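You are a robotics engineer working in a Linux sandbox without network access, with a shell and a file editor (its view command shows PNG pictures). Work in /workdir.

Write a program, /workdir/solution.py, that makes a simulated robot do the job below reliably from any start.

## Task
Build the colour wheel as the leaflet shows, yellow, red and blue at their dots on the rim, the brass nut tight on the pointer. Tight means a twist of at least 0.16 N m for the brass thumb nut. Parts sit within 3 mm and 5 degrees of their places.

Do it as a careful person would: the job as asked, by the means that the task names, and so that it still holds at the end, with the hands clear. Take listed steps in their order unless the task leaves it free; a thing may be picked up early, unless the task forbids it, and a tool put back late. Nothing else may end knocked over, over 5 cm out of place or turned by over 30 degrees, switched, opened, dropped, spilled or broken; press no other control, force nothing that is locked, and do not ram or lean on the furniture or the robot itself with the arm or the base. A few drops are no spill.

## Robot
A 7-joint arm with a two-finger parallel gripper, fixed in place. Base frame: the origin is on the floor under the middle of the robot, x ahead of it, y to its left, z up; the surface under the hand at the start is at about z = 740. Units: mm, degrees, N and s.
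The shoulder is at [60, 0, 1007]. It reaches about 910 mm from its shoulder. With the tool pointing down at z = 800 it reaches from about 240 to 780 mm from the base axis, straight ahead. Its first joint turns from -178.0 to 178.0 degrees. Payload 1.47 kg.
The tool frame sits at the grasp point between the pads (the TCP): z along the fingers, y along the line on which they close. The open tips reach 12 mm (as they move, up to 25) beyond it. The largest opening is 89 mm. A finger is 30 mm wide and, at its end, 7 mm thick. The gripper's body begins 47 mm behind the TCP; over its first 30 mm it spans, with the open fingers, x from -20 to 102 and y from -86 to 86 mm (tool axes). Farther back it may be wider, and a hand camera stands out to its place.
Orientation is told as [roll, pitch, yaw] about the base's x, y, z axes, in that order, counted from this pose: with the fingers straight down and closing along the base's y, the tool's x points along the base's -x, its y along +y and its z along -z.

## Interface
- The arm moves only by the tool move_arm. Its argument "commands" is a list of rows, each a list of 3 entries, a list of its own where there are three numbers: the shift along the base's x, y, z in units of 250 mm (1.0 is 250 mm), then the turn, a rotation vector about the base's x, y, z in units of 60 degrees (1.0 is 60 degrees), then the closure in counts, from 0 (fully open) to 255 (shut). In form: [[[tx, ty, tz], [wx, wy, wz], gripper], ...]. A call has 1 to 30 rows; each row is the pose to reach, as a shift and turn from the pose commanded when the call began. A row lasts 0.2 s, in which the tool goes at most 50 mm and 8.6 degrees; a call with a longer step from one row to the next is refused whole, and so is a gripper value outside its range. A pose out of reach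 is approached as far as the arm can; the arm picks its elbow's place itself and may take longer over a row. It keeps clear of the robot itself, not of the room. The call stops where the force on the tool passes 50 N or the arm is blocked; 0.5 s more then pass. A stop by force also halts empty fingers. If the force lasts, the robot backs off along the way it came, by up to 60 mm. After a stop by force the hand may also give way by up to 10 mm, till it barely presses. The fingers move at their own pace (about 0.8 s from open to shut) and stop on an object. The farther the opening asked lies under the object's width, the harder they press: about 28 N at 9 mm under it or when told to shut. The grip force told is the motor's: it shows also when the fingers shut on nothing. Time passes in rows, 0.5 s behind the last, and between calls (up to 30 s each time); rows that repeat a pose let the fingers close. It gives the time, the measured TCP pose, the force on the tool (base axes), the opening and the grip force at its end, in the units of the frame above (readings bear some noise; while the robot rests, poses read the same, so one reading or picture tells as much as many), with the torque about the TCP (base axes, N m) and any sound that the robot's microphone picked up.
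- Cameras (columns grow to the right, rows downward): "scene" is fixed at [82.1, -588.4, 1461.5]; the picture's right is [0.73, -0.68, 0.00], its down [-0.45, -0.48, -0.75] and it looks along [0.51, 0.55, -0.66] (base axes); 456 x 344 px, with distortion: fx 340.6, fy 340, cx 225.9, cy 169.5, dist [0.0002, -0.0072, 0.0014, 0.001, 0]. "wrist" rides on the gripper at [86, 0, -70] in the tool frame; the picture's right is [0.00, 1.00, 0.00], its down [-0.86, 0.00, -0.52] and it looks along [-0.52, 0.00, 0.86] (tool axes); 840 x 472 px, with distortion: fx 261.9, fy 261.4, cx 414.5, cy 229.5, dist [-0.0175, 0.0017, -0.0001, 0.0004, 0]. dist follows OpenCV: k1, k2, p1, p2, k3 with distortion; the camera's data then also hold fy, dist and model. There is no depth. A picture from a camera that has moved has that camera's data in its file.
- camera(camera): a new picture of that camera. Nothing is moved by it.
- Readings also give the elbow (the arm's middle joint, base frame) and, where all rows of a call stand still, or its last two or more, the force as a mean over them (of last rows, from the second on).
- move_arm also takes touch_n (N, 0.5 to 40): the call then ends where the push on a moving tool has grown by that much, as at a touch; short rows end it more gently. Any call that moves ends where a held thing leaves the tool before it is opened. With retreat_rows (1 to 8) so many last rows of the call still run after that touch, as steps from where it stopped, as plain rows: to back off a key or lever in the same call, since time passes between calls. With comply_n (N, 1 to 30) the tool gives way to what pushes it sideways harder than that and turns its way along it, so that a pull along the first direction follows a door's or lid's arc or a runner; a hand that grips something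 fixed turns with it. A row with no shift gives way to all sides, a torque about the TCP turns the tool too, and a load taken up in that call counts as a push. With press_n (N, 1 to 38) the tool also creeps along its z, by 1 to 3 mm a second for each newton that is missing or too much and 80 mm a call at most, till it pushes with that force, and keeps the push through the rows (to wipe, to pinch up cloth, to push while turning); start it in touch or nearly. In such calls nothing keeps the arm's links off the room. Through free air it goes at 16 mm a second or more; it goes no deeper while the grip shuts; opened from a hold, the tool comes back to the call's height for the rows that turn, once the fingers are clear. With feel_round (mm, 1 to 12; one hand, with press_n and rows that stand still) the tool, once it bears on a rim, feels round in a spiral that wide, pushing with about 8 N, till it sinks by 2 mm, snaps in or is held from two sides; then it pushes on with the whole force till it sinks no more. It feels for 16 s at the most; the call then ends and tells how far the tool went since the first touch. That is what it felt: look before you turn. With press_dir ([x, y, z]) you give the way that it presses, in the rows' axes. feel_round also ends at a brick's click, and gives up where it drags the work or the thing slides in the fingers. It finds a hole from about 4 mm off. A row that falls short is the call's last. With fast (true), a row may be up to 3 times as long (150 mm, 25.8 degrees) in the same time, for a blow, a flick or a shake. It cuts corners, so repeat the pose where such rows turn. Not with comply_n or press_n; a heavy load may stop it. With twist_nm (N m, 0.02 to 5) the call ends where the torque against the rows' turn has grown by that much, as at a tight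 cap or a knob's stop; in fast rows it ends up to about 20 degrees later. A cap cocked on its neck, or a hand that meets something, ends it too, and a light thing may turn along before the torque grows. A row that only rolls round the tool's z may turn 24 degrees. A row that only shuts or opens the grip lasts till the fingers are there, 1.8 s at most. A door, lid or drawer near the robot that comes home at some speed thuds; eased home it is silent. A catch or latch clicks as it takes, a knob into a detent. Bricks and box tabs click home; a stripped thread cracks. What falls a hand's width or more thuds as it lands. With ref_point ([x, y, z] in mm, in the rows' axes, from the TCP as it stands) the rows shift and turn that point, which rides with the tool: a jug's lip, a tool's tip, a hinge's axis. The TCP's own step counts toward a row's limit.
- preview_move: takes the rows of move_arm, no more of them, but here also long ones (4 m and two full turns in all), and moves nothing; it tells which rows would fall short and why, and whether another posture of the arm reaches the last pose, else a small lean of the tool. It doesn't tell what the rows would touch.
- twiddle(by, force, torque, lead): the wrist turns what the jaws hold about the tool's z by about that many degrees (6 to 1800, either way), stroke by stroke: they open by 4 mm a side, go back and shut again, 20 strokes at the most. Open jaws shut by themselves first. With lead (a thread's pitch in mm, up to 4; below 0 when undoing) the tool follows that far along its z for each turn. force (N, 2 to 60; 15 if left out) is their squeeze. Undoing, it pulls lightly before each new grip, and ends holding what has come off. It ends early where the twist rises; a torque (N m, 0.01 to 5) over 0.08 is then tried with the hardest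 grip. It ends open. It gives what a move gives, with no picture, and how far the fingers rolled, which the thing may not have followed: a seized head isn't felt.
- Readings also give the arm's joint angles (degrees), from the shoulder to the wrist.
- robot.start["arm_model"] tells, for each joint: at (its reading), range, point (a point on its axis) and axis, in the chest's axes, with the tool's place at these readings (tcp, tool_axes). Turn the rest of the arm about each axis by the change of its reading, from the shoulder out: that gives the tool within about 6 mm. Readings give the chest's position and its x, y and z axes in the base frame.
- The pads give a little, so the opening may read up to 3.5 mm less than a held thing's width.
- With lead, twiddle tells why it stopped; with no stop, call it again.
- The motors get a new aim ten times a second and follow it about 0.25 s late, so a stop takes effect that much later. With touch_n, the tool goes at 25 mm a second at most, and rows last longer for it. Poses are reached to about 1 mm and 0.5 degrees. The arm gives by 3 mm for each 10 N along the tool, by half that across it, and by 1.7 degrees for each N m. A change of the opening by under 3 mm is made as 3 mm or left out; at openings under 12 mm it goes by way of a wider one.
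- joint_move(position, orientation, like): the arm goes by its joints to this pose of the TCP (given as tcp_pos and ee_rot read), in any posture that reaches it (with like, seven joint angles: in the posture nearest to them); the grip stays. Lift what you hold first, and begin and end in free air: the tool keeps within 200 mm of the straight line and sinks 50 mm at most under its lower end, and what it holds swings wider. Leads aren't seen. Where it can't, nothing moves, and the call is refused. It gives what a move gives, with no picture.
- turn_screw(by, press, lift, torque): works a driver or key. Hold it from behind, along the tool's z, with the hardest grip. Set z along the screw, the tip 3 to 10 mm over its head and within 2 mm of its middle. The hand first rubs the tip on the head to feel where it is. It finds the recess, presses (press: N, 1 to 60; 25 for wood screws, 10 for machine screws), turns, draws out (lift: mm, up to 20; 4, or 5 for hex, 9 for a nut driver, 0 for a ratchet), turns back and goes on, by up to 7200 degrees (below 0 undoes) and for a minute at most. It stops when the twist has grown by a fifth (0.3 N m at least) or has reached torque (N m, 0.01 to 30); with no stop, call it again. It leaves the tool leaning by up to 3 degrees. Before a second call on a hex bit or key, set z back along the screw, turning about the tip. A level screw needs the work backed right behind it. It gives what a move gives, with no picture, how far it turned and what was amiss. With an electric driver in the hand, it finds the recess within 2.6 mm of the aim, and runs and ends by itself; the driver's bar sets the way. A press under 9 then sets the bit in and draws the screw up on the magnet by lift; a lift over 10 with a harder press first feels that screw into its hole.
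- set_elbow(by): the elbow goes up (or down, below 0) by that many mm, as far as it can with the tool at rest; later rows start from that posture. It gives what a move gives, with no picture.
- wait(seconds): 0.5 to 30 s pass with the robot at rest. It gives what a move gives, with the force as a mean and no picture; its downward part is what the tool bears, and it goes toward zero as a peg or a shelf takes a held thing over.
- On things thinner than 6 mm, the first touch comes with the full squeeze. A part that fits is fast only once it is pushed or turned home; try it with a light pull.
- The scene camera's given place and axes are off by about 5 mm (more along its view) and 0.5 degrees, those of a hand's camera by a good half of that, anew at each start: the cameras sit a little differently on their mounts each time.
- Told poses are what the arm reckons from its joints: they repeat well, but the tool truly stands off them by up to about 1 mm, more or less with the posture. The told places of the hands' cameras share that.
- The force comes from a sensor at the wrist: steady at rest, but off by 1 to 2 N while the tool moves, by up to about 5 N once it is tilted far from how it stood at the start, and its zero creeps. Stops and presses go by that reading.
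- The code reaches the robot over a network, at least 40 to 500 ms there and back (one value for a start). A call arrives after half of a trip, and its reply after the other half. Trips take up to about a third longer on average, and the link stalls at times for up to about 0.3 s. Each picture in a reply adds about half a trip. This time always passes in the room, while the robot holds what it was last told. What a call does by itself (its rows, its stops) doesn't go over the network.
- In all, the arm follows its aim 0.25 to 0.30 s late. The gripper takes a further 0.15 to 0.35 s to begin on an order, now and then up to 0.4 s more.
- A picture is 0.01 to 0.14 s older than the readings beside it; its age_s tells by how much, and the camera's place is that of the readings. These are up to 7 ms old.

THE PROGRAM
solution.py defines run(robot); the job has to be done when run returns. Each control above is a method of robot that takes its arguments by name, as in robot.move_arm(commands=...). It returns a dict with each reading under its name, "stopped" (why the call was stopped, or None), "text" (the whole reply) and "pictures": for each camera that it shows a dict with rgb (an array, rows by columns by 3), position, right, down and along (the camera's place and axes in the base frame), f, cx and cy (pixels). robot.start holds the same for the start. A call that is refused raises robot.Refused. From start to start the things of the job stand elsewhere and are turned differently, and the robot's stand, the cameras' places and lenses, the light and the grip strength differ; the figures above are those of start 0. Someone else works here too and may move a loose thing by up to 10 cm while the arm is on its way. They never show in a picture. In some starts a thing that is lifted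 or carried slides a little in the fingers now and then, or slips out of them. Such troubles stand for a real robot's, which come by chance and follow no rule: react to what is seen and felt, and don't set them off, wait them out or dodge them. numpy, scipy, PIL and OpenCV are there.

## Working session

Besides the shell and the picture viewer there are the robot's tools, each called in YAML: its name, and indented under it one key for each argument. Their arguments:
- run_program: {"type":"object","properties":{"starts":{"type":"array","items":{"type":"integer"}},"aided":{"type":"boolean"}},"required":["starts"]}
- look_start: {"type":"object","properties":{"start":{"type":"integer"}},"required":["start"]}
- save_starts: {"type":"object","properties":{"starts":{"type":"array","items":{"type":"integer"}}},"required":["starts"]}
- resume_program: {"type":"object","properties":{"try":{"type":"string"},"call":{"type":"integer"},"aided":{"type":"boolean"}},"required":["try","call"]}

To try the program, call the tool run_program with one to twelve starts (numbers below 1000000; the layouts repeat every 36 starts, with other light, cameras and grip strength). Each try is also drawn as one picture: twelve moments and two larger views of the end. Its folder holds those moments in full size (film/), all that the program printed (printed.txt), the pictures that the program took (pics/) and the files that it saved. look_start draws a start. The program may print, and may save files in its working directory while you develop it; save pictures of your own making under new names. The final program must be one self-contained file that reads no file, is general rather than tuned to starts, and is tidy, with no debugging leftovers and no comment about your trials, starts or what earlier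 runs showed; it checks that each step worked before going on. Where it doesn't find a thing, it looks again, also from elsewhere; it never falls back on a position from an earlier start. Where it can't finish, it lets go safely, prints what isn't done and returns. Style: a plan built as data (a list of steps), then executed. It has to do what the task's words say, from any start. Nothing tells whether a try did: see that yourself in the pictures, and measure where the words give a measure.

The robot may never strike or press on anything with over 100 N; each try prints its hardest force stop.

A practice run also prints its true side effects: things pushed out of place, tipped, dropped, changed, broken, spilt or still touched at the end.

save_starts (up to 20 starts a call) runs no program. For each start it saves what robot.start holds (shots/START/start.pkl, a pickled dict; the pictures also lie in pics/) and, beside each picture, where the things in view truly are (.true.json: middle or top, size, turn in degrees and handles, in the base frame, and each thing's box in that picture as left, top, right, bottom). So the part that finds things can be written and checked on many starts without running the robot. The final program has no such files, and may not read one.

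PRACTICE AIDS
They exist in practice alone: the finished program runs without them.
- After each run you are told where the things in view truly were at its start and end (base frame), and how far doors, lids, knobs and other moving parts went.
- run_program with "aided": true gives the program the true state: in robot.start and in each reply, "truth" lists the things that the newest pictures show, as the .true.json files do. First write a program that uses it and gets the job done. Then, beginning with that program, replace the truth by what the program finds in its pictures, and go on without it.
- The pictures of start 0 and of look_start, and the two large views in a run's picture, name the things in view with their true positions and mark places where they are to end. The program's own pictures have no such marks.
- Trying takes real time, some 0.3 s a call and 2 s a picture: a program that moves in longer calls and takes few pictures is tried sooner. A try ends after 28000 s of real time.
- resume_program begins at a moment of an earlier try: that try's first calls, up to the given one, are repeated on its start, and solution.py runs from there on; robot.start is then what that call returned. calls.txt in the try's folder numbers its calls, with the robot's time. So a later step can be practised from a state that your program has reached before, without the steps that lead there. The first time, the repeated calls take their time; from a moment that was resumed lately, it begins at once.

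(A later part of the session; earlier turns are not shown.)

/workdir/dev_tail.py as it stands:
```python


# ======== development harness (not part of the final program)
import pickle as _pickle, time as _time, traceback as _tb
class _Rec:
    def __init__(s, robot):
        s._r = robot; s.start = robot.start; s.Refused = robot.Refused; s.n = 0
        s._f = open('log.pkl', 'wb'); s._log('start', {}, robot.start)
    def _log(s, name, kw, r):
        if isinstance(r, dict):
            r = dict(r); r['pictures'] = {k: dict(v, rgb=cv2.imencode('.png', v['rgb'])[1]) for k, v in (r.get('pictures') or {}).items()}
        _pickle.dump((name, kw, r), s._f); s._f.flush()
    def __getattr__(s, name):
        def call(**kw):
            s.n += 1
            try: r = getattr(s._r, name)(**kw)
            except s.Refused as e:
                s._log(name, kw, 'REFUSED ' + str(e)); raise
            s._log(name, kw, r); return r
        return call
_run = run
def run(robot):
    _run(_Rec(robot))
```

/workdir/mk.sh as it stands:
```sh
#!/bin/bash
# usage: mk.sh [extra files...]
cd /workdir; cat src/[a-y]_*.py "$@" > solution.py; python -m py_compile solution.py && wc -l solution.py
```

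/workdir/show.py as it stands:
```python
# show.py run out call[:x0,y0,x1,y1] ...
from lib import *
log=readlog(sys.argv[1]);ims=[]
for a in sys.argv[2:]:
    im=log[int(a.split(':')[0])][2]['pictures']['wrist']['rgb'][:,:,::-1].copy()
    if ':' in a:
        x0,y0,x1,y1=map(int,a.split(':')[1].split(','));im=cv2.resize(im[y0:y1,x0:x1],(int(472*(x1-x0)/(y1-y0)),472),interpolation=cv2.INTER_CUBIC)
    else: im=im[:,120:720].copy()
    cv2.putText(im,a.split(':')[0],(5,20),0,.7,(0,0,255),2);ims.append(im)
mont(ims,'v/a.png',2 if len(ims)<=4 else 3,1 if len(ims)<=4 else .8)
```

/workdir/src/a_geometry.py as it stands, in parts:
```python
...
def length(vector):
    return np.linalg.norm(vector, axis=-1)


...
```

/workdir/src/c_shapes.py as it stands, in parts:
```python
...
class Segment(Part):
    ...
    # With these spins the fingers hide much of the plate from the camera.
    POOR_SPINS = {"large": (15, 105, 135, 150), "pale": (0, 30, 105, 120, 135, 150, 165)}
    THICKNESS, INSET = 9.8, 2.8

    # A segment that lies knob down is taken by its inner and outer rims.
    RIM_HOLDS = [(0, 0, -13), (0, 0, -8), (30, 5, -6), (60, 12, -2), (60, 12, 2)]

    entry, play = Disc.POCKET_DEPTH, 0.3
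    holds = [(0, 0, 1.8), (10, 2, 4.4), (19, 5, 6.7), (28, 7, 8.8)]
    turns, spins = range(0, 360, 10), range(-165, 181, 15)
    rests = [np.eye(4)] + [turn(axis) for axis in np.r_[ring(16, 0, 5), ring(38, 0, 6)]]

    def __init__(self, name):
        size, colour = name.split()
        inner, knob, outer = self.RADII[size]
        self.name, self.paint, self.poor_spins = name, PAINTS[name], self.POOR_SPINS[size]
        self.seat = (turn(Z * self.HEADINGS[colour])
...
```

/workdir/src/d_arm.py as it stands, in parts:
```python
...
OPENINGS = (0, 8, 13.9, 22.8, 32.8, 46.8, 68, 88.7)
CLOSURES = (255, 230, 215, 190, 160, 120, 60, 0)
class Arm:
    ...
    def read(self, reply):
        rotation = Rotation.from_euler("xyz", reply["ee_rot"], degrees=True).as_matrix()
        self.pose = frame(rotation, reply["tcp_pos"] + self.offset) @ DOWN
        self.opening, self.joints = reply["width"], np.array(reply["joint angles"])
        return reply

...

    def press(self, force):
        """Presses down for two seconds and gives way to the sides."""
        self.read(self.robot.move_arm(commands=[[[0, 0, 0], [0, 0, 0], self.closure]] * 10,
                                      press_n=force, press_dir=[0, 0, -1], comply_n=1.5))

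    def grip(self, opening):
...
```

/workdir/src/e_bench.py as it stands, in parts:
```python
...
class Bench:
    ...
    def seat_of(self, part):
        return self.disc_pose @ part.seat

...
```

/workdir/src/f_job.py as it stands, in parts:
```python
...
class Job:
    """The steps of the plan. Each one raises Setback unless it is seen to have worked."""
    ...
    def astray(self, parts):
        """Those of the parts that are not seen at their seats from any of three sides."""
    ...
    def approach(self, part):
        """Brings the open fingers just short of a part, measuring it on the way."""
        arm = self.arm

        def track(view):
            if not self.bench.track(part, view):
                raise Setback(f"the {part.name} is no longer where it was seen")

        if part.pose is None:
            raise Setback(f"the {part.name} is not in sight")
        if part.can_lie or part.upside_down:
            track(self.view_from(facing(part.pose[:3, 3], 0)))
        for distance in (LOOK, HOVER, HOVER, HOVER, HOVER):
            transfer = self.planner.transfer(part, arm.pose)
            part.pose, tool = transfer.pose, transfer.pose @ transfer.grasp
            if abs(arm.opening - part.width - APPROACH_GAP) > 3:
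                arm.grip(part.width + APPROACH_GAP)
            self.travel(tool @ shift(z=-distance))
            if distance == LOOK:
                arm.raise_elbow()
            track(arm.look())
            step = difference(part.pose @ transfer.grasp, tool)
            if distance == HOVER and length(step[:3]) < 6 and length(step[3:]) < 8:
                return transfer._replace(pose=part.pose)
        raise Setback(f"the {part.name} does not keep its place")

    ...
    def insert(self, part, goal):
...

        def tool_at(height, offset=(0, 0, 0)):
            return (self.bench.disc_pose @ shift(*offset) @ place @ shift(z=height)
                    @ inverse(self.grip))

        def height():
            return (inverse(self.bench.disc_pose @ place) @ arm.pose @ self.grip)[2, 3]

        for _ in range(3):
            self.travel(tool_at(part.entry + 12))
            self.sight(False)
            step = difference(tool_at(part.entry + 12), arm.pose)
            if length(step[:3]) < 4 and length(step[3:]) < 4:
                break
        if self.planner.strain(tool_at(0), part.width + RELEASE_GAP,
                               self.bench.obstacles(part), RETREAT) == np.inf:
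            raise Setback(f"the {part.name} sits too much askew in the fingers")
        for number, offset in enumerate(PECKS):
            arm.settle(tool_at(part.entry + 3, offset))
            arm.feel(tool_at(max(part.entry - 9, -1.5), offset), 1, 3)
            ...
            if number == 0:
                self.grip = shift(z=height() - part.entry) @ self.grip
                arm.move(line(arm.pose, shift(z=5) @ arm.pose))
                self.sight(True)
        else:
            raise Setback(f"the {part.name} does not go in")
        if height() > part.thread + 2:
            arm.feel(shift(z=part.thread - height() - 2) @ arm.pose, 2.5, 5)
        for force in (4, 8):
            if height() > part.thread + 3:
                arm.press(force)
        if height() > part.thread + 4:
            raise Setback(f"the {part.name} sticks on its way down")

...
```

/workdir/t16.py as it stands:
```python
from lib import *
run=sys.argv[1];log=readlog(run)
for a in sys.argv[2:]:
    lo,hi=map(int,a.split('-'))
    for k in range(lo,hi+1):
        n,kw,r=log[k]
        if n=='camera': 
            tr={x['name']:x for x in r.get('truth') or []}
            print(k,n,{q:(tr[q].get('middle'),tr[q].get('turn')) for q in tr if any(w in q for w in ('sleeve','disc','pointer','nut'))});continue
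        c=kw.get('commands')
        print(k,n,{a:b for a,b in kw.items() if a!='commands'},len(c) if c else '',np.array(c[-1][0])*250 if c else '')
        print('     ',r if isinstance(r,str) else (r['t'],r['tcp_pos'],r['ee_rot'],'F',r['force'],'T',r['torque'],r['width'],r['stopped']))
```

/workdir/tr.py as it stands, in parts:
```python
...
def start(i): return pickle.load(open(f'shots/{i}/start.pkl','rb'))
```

```bash
cd /workdir && python - <<'E'
import re
def sub(f,a,b):
    s=open(f).read();assert s.count(a)==1,(f,a,s.count(a));open(f,'w').write(s.replace(a,b))
sub('src/c_shapes.py',"holds = [(0, 0, 1.8), (10, 2, 4.4), (19, 5, 6.7), (28, 7, 8.8)]","holds = [(0, 0, 1.8), (10, 2, 4.4), (19, 5, 6.7), (28, 7, 8.8), (42, 9, 11.8)]")
sub('src/d_arm.py','''    def press(self, force):
        """Presses down for two seconds and gives way to the sides."""
        self.read(self.robot.move_arm(commands=[[[0, 0, 0], [0, 0, 0], self.closure]] * 10,
                                      press_n=force, press_dir=[0, 0, -1], comply_n=1.5))
''','''    def wriggle(self):
        """Presses down and feels round until what it holds sinks and bears again."""
        self.read(self.robot.move_arm(commands=[[[0, 0, 0], [0, 0, 0], self.closure]] * 5,
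                                      press_n=5, press_dir=[0, 0, -1], feel_round=2))
''')
sub('src/f_job.py','''        for force in (4, 8):
            if height() > part.thread + 3:
                arm.press(force)
''','''        for _ in range(3):
            if height() > part.thread + 4:      # it rests on the step below the post's thread
                arm.wriggle()
''')
sub('src/f_job.py',"if distance == HOVER and length(step[:3]) < 6 and length(step[3:]) < 8:","if distance == HOVER and length(step[:3]) < 6 and length(step[3:]) < 16:")
E
cat > dev_resume.py <<'E'


# ======== development: start from a resumed moment
_gb=Job.get_bearings
def _gb2(self):
    _gb(self)
    b=self.bench
    self.astray([p for p in b.parts.values() if p.pose is None or length((p.pose-b.seat_of(p))[:3,3])<12])
    T('SEATED',[p.name for p in b.parts.values() if p.seated])
PLAN[0]=PLAN[0]._replace(action=_gb2)
class _Shim:
    def __init__(s,robot):
        s._r=robot;s.Refused=robot.Refused
        r=robot.wait(seconds=0.5)
        if r['tcp_pos'][2]<900: r=robot.move_arm(commands=[[[0,0,k*0.1],[0,0,0],int(np.interp(r['width'],OPENINGS,CLOSURES))] for k in (1,2,3,3)])
        s.start=dict(r,pictures=robot.camera(camera='wrist')['pictures'])
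    def __getattr__(s,n): return getattr(s._r,n)
_run3=run
def run(robot): _run3(_Shim(robot))
E
grep -n "SETBACK\|took\|look" runs/014_start0/trace.txt | head -30; sed -n 20,36p runs/014_start0/calls.txt | tr '\n' ';'; echo; grep -n -B12 -A3 "SETBACK" runs/014_start3/trace.txt | head -60
```

```text
2:   look 4
3:   look 6
4:   look 9
5:   look 12
6:   look 16
24:   look 20
27:   look 22
30:  took 12.4 [-15.1  34.3 -15.2 102.3  12.4  44.8 -27.5] t 62.9
31:SETBACK a move ended early: stopped in row 7: the held thing left the tool; the commanded pose is now the measured one
32:   look 34
33:   look 37
34:   look 39
36:   look 41
39:   look 44
42:   look 48
61:   look 53
64:   look 55
70:SETBACK the large blue is no longer where it was seen
71:   look 62
73:   look 67
75:   look 71
77:   look 73
80:   look 76
83:   look 80
102:   look 85
105:   look 87
111:SETBACK the large blue is no longer where it was seen
112:   look 94
114:   look 99
115:   look 101
20 54.9 s camera;21 57.0 s move_arm;22 57.2 s camera;23 58.8 s move_arm;24 61.2 s move_arm;25 62.9 s move_arm;26 68.0 s move_arm;27 70.0 s move_arm;28 71.0 s move_arm;29 72.6 s move_arm;30 74.3 s move_arm;31 75.9 s move_arm;32 80.9 s move_arm;33 83.5 s move_arm;34 83.7 s camera;35 88.8 s move_arm;36 91.0 s move_arm;
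40-   disc True [575.85 -10.35 772.12   0.02   0.13]
41-  seated? large blue [ 0.11 -0.4  -0.18 -0.43  0.32  0.29] 0.94 rise 0.7
42-  plan large red True lean 0 spin 180 [ 35. 616. 786.   0.   0. -35.] [ -12.  476.  801.    0.   -0. -108.]
43-   look 41
44-   fit large red 1 [563.39 355.06 759.63   0.48   2.33] 0.93
45-  plan large red True lean 0 spin 180 [ 35. 617. 786.   0.   2. -35.] [ -12.  476.  801.    0.   -0. -108.]
46-   look 43
47-   fit large red 2 [563.37 355.08 759.41   0.44   2.95] 0.37
48-   fit large red 1 [ 471.73  360.54  769.87 -112.2    14.02] 0.14
49-   fit large red 1 [507.89 352.75 768.21  32.2   22.24] 0.53
50-   fit large red 1 [ 479.48  356.54  760.07 -127.6    14.6 ] 0.27
51-   fit large red 1 [494.27 329.76 761.1  -27.64  14.14] 0.54
52:SETBACK the large red is no longer where it was seen
53-   look 49
54-  swing [-26.5 -17.7 -13.9 128.1  15.7  50.7 -48.6]
55-   look 54
--
310-  took 24.0 [ -9.3  34.6 -11.  100.8  10.5  46.3 -25.8] t 656.5
311-   look 335
312-   disc True [576.17 -10.06 772.41   0.02   0.05]
313-   grip pointer [-0.85 -0.04  2.31 -0.    0.45  0.03] 0.94 at [576.27 -10.43 837.25 -90.04   1.03]
314-  settle [ 0.39  0.09 -0.8   0.23 -0.26  0.35]
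315-  feel True off [-0.02 -0.31  8.1 ] F [-0.3, -0.9, -0.1] call 339
316-   look 341
317-   disc True [576.21 -10.22 772.54   0.02   0.08]
318-   grip pointer [ 0.33  0.    0.37 -0.    0.25  0.01] 0.92 at [576.74  -9.68 833.27 -89.81   0.97]
319-  settle [ 0.1  -0.22 -0.3   0.07  0.28  0.14]
320-  feel False off [-0.11 -0.42 -0.4 ] F [-0.4, -0.9, -0.3] call 345
321-  feel True off [-0.  -0.2 10.3] F [-0.7, -0.6, 0.5] call 346
322:SETBACK the pointer sticks on its way down
323-  feel True off [ 0.66 -0.62  3.75] F [-0.4, -1.2, 0.3] call 350
324-   look 356
325-  swing [-26.8 -17.5 -13.4 127.6  14.7  51.3 -47.8]
--
352-   fit pointer 3 [ 589.29 -280.67  752.74  149.88    1.12] 0.97
353-   fit nut 3 [ 407.14 -200.56  751.83 -120.49   90.  ] 0.8
354-  plan pointer True lean 0 spin 0 [-28. 599. 775.  -1.  -0.  -2.] [ -1. 516. 828.   0.  -0. -89.]
355-   look 375
356-   fit pointer 1 [ 596.66 -283.32  771.29  150.48    8.65] 0.71
357-  plan pointer True lean 0 spin 0 [-28. 605. 794.   6.  -6.  -1.] [ -1. 516. 828.   0.  -0. -89.]
358-   look 377
359-   fit pointer 2 [ 594.59 -283.23  757.31  150.21    6.11] 0.59
360-   fit pointer 1 [ 599.14 -287.88  766.85  150.09    4.84] 0.56
361-   fit pointer 1 [ 562.91 -271.79  769.49  157.26    2.9 ] 0.29
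362-   fit pointer 1 [ 648.61 -138.11  769.76   51.64   16.38] 0.33
363-   fit pointer 1 [ 648.32 -142.65  772.83   49.93   14.75] 0.39
364:SETBACK the pointer is no longer where it was seen
365-  swing [ 30.6 -19.4  16.1 128.8 -15.5  53.1  54.2]
366-   look 386
367-  swing [-28.3 -29.7 -10.4 137.9  12.6  52.2 -43.9]
--
393-   disc True [575.9  -10.17 772.42  -0.01   0.14]
394-  seated? pointer [-0.    0.01 -2.08 -0.36  0.4  -0.58] 0.21 rise 2.8
395-   fit pointer 3 [ 588.95 -280.42  753.43  149.87    0.85] 0.96
396-   fit nut 3 [ 406.69 -200.7   751.83  158.89   90.  ] 0.78
397-  plan pointer True lean 0 spin 0 [-28. 599. 776.  -1.  -0.  -2.] [ -1. 516. 828.   0.  -0. -89.]
398-   look 407
399-   fit pointer 1 [ 597.19 -283.42  772.42  150.54    8.15] 0.71
400-  plan pointer True lean 0 spin 0 [-28. 605. 795.   5.  -6.  -1.] [ -1. 516. 828.   0.  -0. -89.]
401-   look 409
```

```bash
cd /workdir && cat > solution.py <<'E'
def run(robot):
    still=[[[0,0,0],[0,0,0],255]]
    print({k:robot.start[k] for k in ('tcp_pos','force','width')})
    for k in range(3):
        r=robot.move_arm(commands=still*5,press_n=5,press_dir=[0,0,-1],feel_round=2)
        print(r['text'])
        if r['tcp_pos'][2]<831: break
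E
```

```text
(no output)
```

resume_program:
  try: "014_start3"
  call: 346
  aided: true

```text
start 3: the program ran to its end; ended at 718 s after 3 calls; force stops 0; side effects: wheel pointer is still touched; picture: runs/018_start3/film.png
truly, at the start (base frame, mm): large yellow segment middle [701.0, 413.0, 762.0], turned 129.0 degrees; pale yellow segment middle [551.0, -255.0, 762.0], turned 0.0 degrees; large orange segment middle [396.0, -374.0, 759.0], turned -84.0 degrees; pale orange segment middle [736.0, 261.0, 762.0], turned 118.0 degrees; large red segment middle [558.0, 355.0, 762.0], turned 0.0 degrees; pale red segment middle [725.0, -332.0, 762.0], turned -87.0 degrees; large purple segment middle [674.0, -264.0, 762.0], turned 90.0 degrees; pale purple segment middle [358.0, 334.0, 753.0], turned -14.0 degrees; large blue segment middle [448.0, -261.0, 762.0], turned -97.0 degrees; pale blue segment middle [372.0, 80.0, 753.0], turned 13.0 degrees; large green segment middle [272.0, 201.0, 753.0], turned 70.0 degrees; pale green segment middle [324.0, -29.0, 753.0], turned -82.0 degrees; pointer sleeve middle [275.0, 69.0, 754.0], turned -152.0 degrees; wheel pointer middle [607.0, -183.0, 761.0], turned 0.0 degrees; brass thumb nut middle [408.0, -200.0, 752.0], turned 116.0 degrees; colour wheel disc middle [575.0, -10.0, 786.0], turned -90.0 degrees
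truly, at the end (base frame, mm): large yellow segment middle [668.0, -10.0, 778.0], turned 0.0 degrees; pale yellow segment middle [622.0, -10.0, 778.0], turned 0.0 degrees; large orange segment middle [621.0, -90.0, 778.0], turned -60.0 degrees; pale orange segment middle [598.0, -52.0, 778.0], turned -60.0 degrees; large red segment middle [527.0, -90.0, 778.0], turned -120.0 degrees; pale red segment middle [550.0, -51.0, 778.0], turned -120.0 degrees; large purple segment middle [480.0, -10.0, 778.0], turned -180.0 degrees; pale purple segment middle [526.0, -10.0, 778.0], turned 179.0 degrees; large blue segment middle [527.0, 72.0, 778.0], turned 120.0 degrees; pale blue segment middle [550.0, 31.0, 778.0], turned 120.0 degrees; large green segment middle [621.0, 72.0, 778.0], turned 60.0 degrees; pale green segment middle [598.0, 32.0, 778.0], turned 59.0 degrees; wheel pointer middle [574.0, -9.0, 805.0], turned 89.0 degrees; brass thumb nut middle [408.0, -200.0, 752.0], turned 116.0 degrees; colour wheel disc middle [573.0, -10.0, 786.0], turned -90.0 degrees; colour wheel work board middle [597.0, -10.0, 748.0], turned -90.0 degrees
{'tcp_pos': [575.3, -9.0, 839.4], 'force': [-0.7, -0.6, 0.5], 'width': 24.0}
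t: 685.0
tcp_pos: [574.4, -8.5, 831.3]
ee_rot: [0.5, -0.8, -90.0]
force: [0.1, -1.5, 0.3]
mean force: [-1.47, -1.2, 3.7]
torque: [0.15, -0.08, 0.01]
width: 24.0
finger_force: 28.6
joint angles: [-6.0, 18.3, 5.6, 117.5, -3.8, 43.8, -88.0]
elbow: [201.9, -10.2, 1269.1]
joints allow a turn about the tool's z of: [300.0, -120.0]
the tool went since the first touch: [-1.1, 0.8, -7.9]
chest position: [0.1, 0.0, 1006.9]
chest axes: [[1.0, 0.0, 0.0], [0.0, 1.0, 0.0], [0.0, 0.0, 1.0]]
stopped in row 5: it sank and bears again, or is held from two sides; the commanded pose is now the measured one
t: 702.4
tcp_pos: [575.2, -8.1, 831.3]
ee_rot: [0.5, -1.0, -91.5]
force: [-2.7, -3.7, 5.6]
mean force: [-0.4, -2.5, 4.54]
torque: [0.11, 0.03, 0.01]
width: 24.0
finger_force: 27.8
joint angles: [-6.1, 18.6, 5.8, 117.2, -4.1, 43.9, -86.2]
elbow: [203.1, -10.1, 1268.1]
joints allow a turn about the tool's z of: [300.0, -120.0]
the tool went since the first touch: [0.7, 0.2, -0.1]
chest position: [-0.1, -0.1, 1006.9]
chest axes: [[1.0, 0.0, 0.0002], [0.0, 1.0, 0.0001], [-0.0002, -0.0001, 1.0]]
t: 718.0
tcp_pos: [573.5, -8.0, 831.3]
ee_rot: [0.9, -0.6, -91.0]
force: [-0.4, -1.7, 0.9]
mean force: [0.32, -1.61, 4.36]
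torque: [0.14, -0.07, 0.01]
width: 24.0
finger_force: 28.1
joint angles: [-6.8, 18.0, 6.4, 118.0, -3.8, 43.2, -87.0]
elbow: [200.1, -10.9, 1269.1]
joints allow a turn about the tool's z of: [300.0, -120.0]
the tool went since the first touch: [-1.9, 0.1, 0.1]
chest position: [0.1, 0.0, 1006.9]
chest axes: [[1.0, 0.0, 0.0], [0.0, 1.0, 0.0], [0.0, 0.0, 1.0]]
stopped in row 5: it sank and bears again, or is held from two sides; the commanded pose is now the measured one
```

```bash
cd /workdir && ./mk.sh dev_trace.py dev_tail.py dev_resume.py
```

```text
1639 solution.py
```

resume_program:
  try: "014_start0"
  call: 34
  aided: true

```text
start 0: the program ran to its end; ended at 580 s after 212 calls; force stops 0; side effects: none; picture: runs/019_start0/film.png
truly, at the start (base frame, mm): large yellow segment middle [763.0, 402.0, 762.0], turned 14.0 degrees; pale yellow segment middle [441.0, -162.0, 753.0], turned 23.0 degrees; large orange segment middle [338.0, -234.0, 753.0], turned -149.0 degrees; pale orange segment middle [681.0, 330.0, 762.0], turned 0.0 degrees; large red segment middle [509.0, 432.0, 762.0], turned 113.0 degrees; pale red segment middle [742.0, -147.0, 762.0], turned 9.0 degrees; large purple segment middle [743.0, -363.0, 760.0], turned 139.0 degrees; pale purple segment middle [368.0, 167.0, 753.0], turned 167.0 degrees; large blue segment middle [562.0, -274.0, 762.0], turned -9.0 degrees; pale blue segment middle [599.0, 313.0, 762.0], turned 0.0 degrees; large green segment middle [484.0, 539.0, 760.0], turned 104.0 degrees; pale green segment middle [543.0, -145.0, 762.0], turned -57.0 degrees; pointer sleeve middle [372.0, -5.0, 754.0], turned 133.0 degrees; wheel pointer middle [657.0, -83.0, 761.0], turned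 0.0 degrees; brass thumb nut middle [424.0, 84.0, 750.0], turned 71.0 degrees; colour wheel disc middle [625.0, 90.0, 786.0], turned -90.0 degrees
truly, at the end (base frame, mm): large yellow segment middle [763.0, 402.0, 762.0], turned 14.0 degrees; pale yellow segment middle [441.0, -162.0, 753.0], turned 23.0 degrees; large orange segment middle [338.0, -234.0, 753.0], turned -149.0 degrees; pale orange segment middle [681.0, 330.0, 762.0], turned 0.0 degrees; large red segment middle [509.0, 432.0, 762.0], turned 113.0 degrees; pale red segment middle [742.0, -147.0, 762.0], turned 9.0 degrees; large purple segment middle [743.0, -363.0, 760.0], turned 139.0 degrees; pale purple segment middle [368.0, 167.0, 753.0], turned 167.0 degrees; large blue segment middle [615.0, 160.0, 777.0], turned -92.0 degrees; pale blue segment middle [599.0, 313.0, 762.0], turned 0.0 degrees; large green segment middle [484.0, 539.0, 760.0], turned 104.0 degrees; pale green segment middle [543.0, -145.0, 762.0], turned -57.0 degrees; pointer sleeve middle [372.0, -5.0, 754.0], turned 133.0 degrees; wheel pointer middle [657.0, -83.0, 761.0], turned 0.0 degrees; brass thumb nut middle [424.0, 84.0, 750.0], turned 71.0 degrees; colour wheel disc middle [625.0, 90.0, 786.0], turned -90.0 degrees
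Trying to set in the large blue segment: the fingers missed the large blue
Trying to set in the large blue segment: a move ended early: the pose is out of reach
Trying to set in the large blue segment: the fingers missed the large blue
Trying to set in the large blue segment: a move ended early: the pose is out of reach
Trying to set in the large blue segment: the fingers missed the large blue
Trying to set in the large blue segment: the fingers missed the large blue
Trying to set in the large blue segment: there is no room to take hold of the large blue
Trying to set in the large blue segment: the fingers missed the large blue
Trying to set in the large blue segment: the fingers missed the large blue
Trying to set in the large blue segment: the fingers missed the large blue
Not done: set in the large blue segment; set in the large red segment; set in the large yellow segment; set in the large green segment; set in the large purple segment; set in the large orange segment; set in the pale blue segment; set in the pale red segment; set in the pale yellow segment; set in the pale green segment; set in the pale purple segment; set in the pale orange segment; check the segments; put the sleeve on the post; put the pointer on the post; put the nut on the post; tighten the nut; check the finished wheel
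```

```bash
cd /workdir && grep -v "^   fit \(pale\|large [^b]\|sleeve\|pointer\|nut\)" runs/019_start0/trace.txt | cut -c1-170 | head -70; python t16.py 019_start0 17-27
```

```text
  swing [  0.1 -31.7   0.  141.3  -0.3  45.4   0.2]
   look 4
   look 6
   look 9
   look 12
   look 16
calib [ 0.3  -0.56 -0.71  0.18  0.19  0.31] [624.45  90.2  771.59   0.     0.11] [646.26  90.51 748.59   0.03   0.  ]
   fit large blue 3 [607.99 151.68 781.35 -86.86 152.  ] 0.94
SEATED []
   look 19
   fit large blue 1 [607.48 151.6  780.59 -87.08 151.42] 0.98
  plan large blue False lean 151 spin 88 [ 16. 568. 802.  -0.   0. -11.] [ 38. 438. 778.   0.   0. -98.]
   look 22
   fit large blue 2 [607.46 151.46 780.99 -87.09 151.18] 0.97
  plan large blue False lean 151 spin 88 [ 16. 568. 802.  -0.   0. -11.] [ 38. 438. 778.   0.   0. -98.]
   look 24
   fit large blue 3 [607.5  151.53 781.42 -87.13 151.49] 0.92
  feel False off [ 0.03 -0.   -0.31] F [-0.1, -0.1, 0.2] call 26
SETBACK the fingers missed the large blue
SETBACK a move ended early: the pose is out of reach
   look 36
   look 38
  swing [-13.7 -31.9  -6.7 141.    6.7  47.  -23.5]
   look 42
   disc True [624.67  90.09 772.15   0.05   0.22]
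   fit large blue 3 [611.92 154.51 781.34 -89.7  151.8 ] 0.94
   look 44
   fit large blue 1 [611.19 154.62 780.78 -90.26 150.69] 0.98
  plan large blue False lean 151 spin 88 [ 16. 573. 802.   0.  -0. -14.] [ 38. 438. 778.   0.   0. -98.]
   look 47
   fit large blue 2 [611.15 154.4  781.48 -89.99 150.85] 0.95
  plan large blue False lean 151 spin 88 [ 16. 573. 802.   0.  -0. -14.] [ 38. 438. 778.  -0.  -0. -98.]
   look 49
   fit large blue 3 [611.18 154.49 781.95 -90.   151.  ] 0.93
  feel False off [-0.34 -0.38 -0.42] F [0.0, -0.1, 0.0] call 51
SETBACK the fingers missed the large blue
SETBACK a move ended early: the pose is out of reach
   look 61
   look 63
   look 65
   disc True [624.46  90.07 772.41   0.02   0.24]
   fit large blue 3 [614.32 157.86 781.15 -91.61 152.01] 0.96
   look 67
   fit large blue 1 [613.85 157.82 780.55 -91.73 151.46] 0.98
  plan large blue False lean 142 spin -77 [ 16. 569. 800.  -8. -29. 164.] [ 39. 439. 776. -30.   5.  81.]
   look 71
   fit large blue 2 [614.03 158.08 782.26 -92.48 150.53] 0.89
  plan large blue False lean 142 spin -77 [ 16. 569. 802.  -8. -29. 164.] [ 39. 439. 777. -30.   5.  81.]
   look 73
   fit large blue 3 [613.81 162.87 790.04 -92.25  28.5 ] 0.62
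  plan large blue True lean 0 spin 0 [ 18. 579. 814. -28.   4.  71.] [ 19. 544. 802.  -0.  -0. -79.]
   look 77
   fit large blue 4 [613.59 162.86 790.12 -92.14  28.75] 0.62
  feel False off [ 0.45 -0.29 -0.84] F [0.1, -0.2, 0.8] call 79
SETBACK the fingers missed the large blue
   look 87
  swing [ 16.8 -36.    3.  143.7  -8.   49.   23.5]
   look 91
  swing [-18.1 -33.   -7.5 141.2   8.4  48.8 -29.4]
   look 95
   disc True [624.42  90.44 772.42   0.01   0.16]
   fit large blue 3 [614.71 157.98 781.31 -91.68 152.  ] 0.94
   look 97
   fit large blue 1 [614.24 157.62 781.01 -92.24 150.58] 0.98
  plan large blue False lean 142 spin -77 [ 16. 569. 801.  -8. -29. 164.] [ 39. 439. 777. -30.   5.  81.]
   look 101
   fit large blue 2 [614.42 158.06 782.16 -92.74 150.44] 0.79
  plan large blue False lean 142 spin -77 [ 16. 570. 802.  -8. -29. 164.] [ 39. 439. 777. -30.   5.  81.]
   look 103
   fit large blue 3 [614.34 162.96 789.69 -92.37  28.44] 0.56
17 move_arm {} 21 [-49.64   8.46   8.93]
      (132.6, [573.5, 140.1, 970.9], [0.3, 0.4, -171.8], 'F', [0.3, 0.0, -0.2], 'T', [0.01, 0.04, 0.0], 0.0, None)
18 move_arm {} 7 [-3.89  0.52  0.7 ]
      (134.8, [569.8, 140.5, 971.4], [0.4, 0.2, -164.5], 'F', [-0.1, -0.1, -0.1], 'T', [0.02, 0.0, 0.0], 0.0, None)
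19 camera {'pointer sleeve': (None, None), 'wheel pointer': (None, None), 'brass thumb nut': (None, None), 'colour wheel disc': (None, None)}
20 move_arm {} 2 [0 0 0]
      (137.4, [569.7, 140.5, 971.3], [0.4, 0.2, -164.5], 'F', [-0.1, -0.1, 0.0], 'T', [0.03, 0.0, 0.0], 62.0, None)
21 move_arm {} 9 [ 38.64  13.97 -59.42]
      (139.9, [607.9, 154.7, 911.1], [-0.1, -0.2, -174.5], 'F', [0.0, -0.2, 0.0], 'T', [0.03, 0.02, -0.01], 62.0, None)
22 camera {'pointer sleeve': (None, None), 'wheel pointer': (None, None), 'brass thumb nut': (None, None), 'colour wheel disc': (None, None)}
23 move_arm {} 5 [  0.11  -0.59 -77.06]
      (142.4, [608.4, 153.9, 834.8], [-0.1, 0.2, -175.0], 'F', [0.1, 0.1, 0.0], 'T', [0.0, 0.0, 0.0], 62.0, None)
24 camera {'pointer sleeve': (None, None), 'wheel pointer': (None, None), 'brass thumb nut': (None, None), 'colour wheel disc': (None, None)}
25 move_arm {} 3 [ -0.51  -0.09 -10.57]
      (144.1, [608.0, 153.8, 824.2], [-0.2, -0.4, -175.0], 'F', [0.2, 0.1, 0.0], 'T', [-0.01, 0.03, 0.0], 62.0, None)
26 move_arm {'touch_n': 4.0} 8 [  0.37   0.5  -21.49]
      (146.5, [608.4, 154.3, 802.4], [-0.5, -0.1, -175.0], 'F', [-0.1, -0.1, 0.2], 'T', [0.02, 0.0, -0.01], 62.0, None)
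27 move_arm {} 2 [0 0 0]
      (149.0, [612.1, 157.2, 812.7], [-1.1, 0.7, -174.5], 'F', [-1.0, 0.7, 12.9], 'T', [0.29, 0.08, -0.01], 24.8, None)
```

View /workdir/runs/019_start0/film.png

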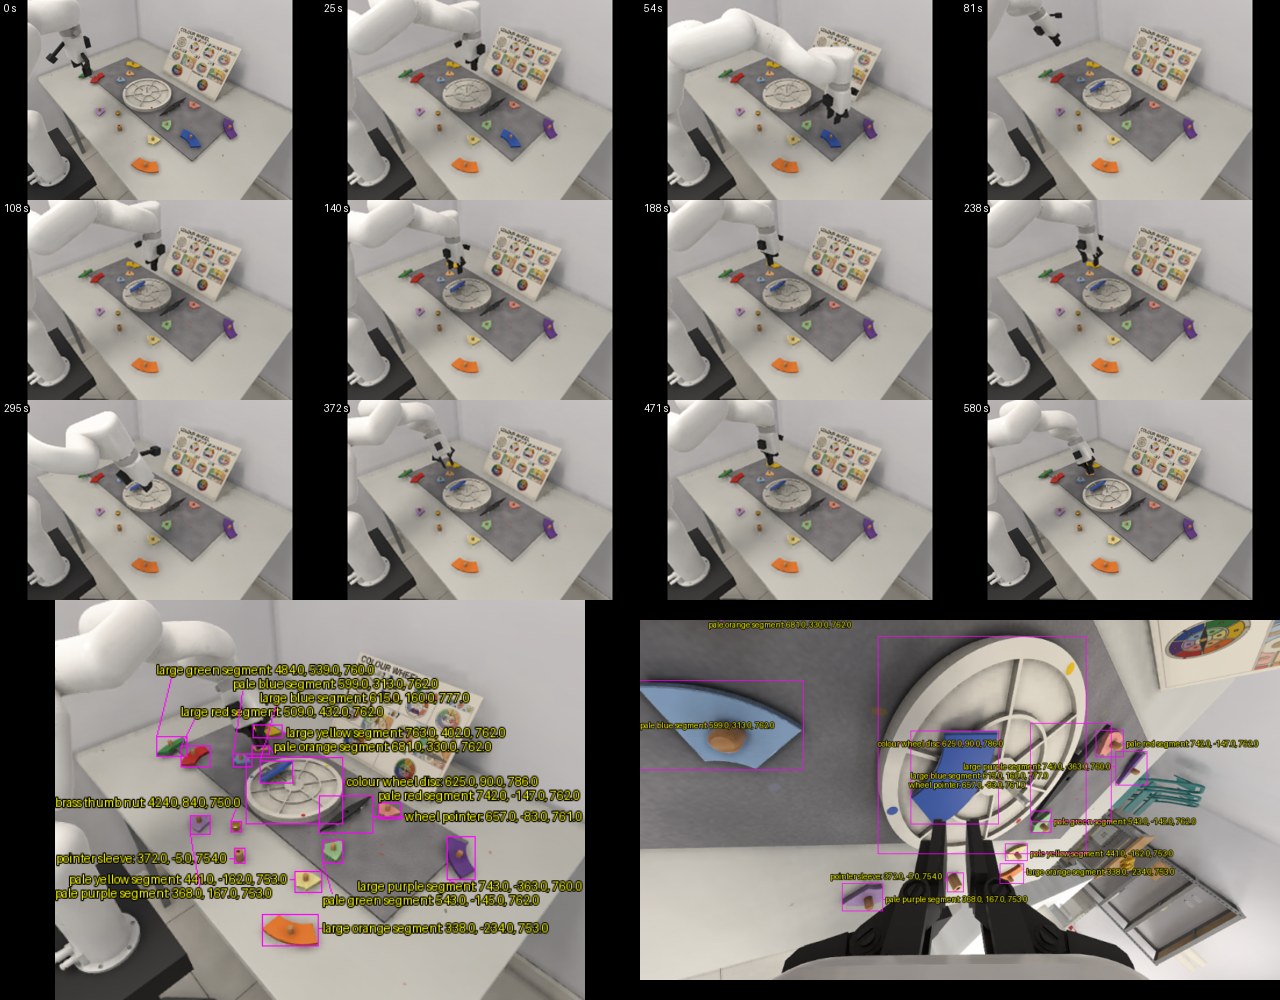

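```bash
cd /workdir && python show.py 019_start0 19:200,50,640,400 24:200,50,640,400 73:200,50,640,400 77:200,50,640,400; python t16.py 019_start0 27-31 52-54
```

```text
27 move_arm {} 2 [0 0 0]
      (149.0, [612.1, 157.2, 812.7], [-1.1, 0.7, -174.5], 'F', [-1.0, 0.7, 12.9], 'T', [0.29, 0.08, -0.01], 24.8, None)
28 move_arm {} 1 [0. 0. 0.]
      (150.0, [612.3, 157.1, 812.7], [-1.0, 0.7, -174.4], 'F', [-0.7, 0.5, 12.7], 'T', [0.3, 0.08, 0.0], 24.8, None)
29 move_arm {} 2 [0 0 0]
      (152.7, [614.2, 158.3, 818.0], [-1.3, 1.2, -174.2], 'F', [-0.2, -0.3, 0.0], 'T', [0.03, -0.04, -0.01], 37.2, None)
30 move_arm {} 5 [-1.3  -1.73 69.97]
      (154.4, [606.9, 153.0, 872.9], [-0.6, 0.1, -174.7], 'F', [-0.1, -0.3, 0.0], 'T', [0.05, 0.0, -0.01], 37.2, None)
31 move_arm {} 1 [0. 0. 0.]
      (155.4, [606.9, 153.0, 872.6], [-0.6, 0.0, -174.7], 'F', [-0.1, -0.3, -0.1], 'T', [0.04, 0.0, -0.01], 37.2, None)
52 move_arm {} 2 [0 0 0]
      (202.0, [614.9, 159.8, 812.2], [-0.6, 0.5, -177.5], 'F', [-0.7, 0.4, 13.3], 'T', [0.29, 0.01, 0.0], 25.2, None)
53 move_arm {} 1 [0. 0. 0.]
      (203.0, [615.1, 159.7, 812.3], [-0.5, 0.5, -177.5], 'F', [-0.5, 0.4, 13.1], 'T', [0.27, 0.02, 0.0], 25.2, None)
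54 move_arm {} 2 [0 0 0]
      (205.6, [616.6, 161.2, 817.6], [-0.9, 0.6, -177.7], 'F', [-0.1, -0.1, 0.2], 'T', [0.0, -0.02, 0.0], 37.2, None)
```

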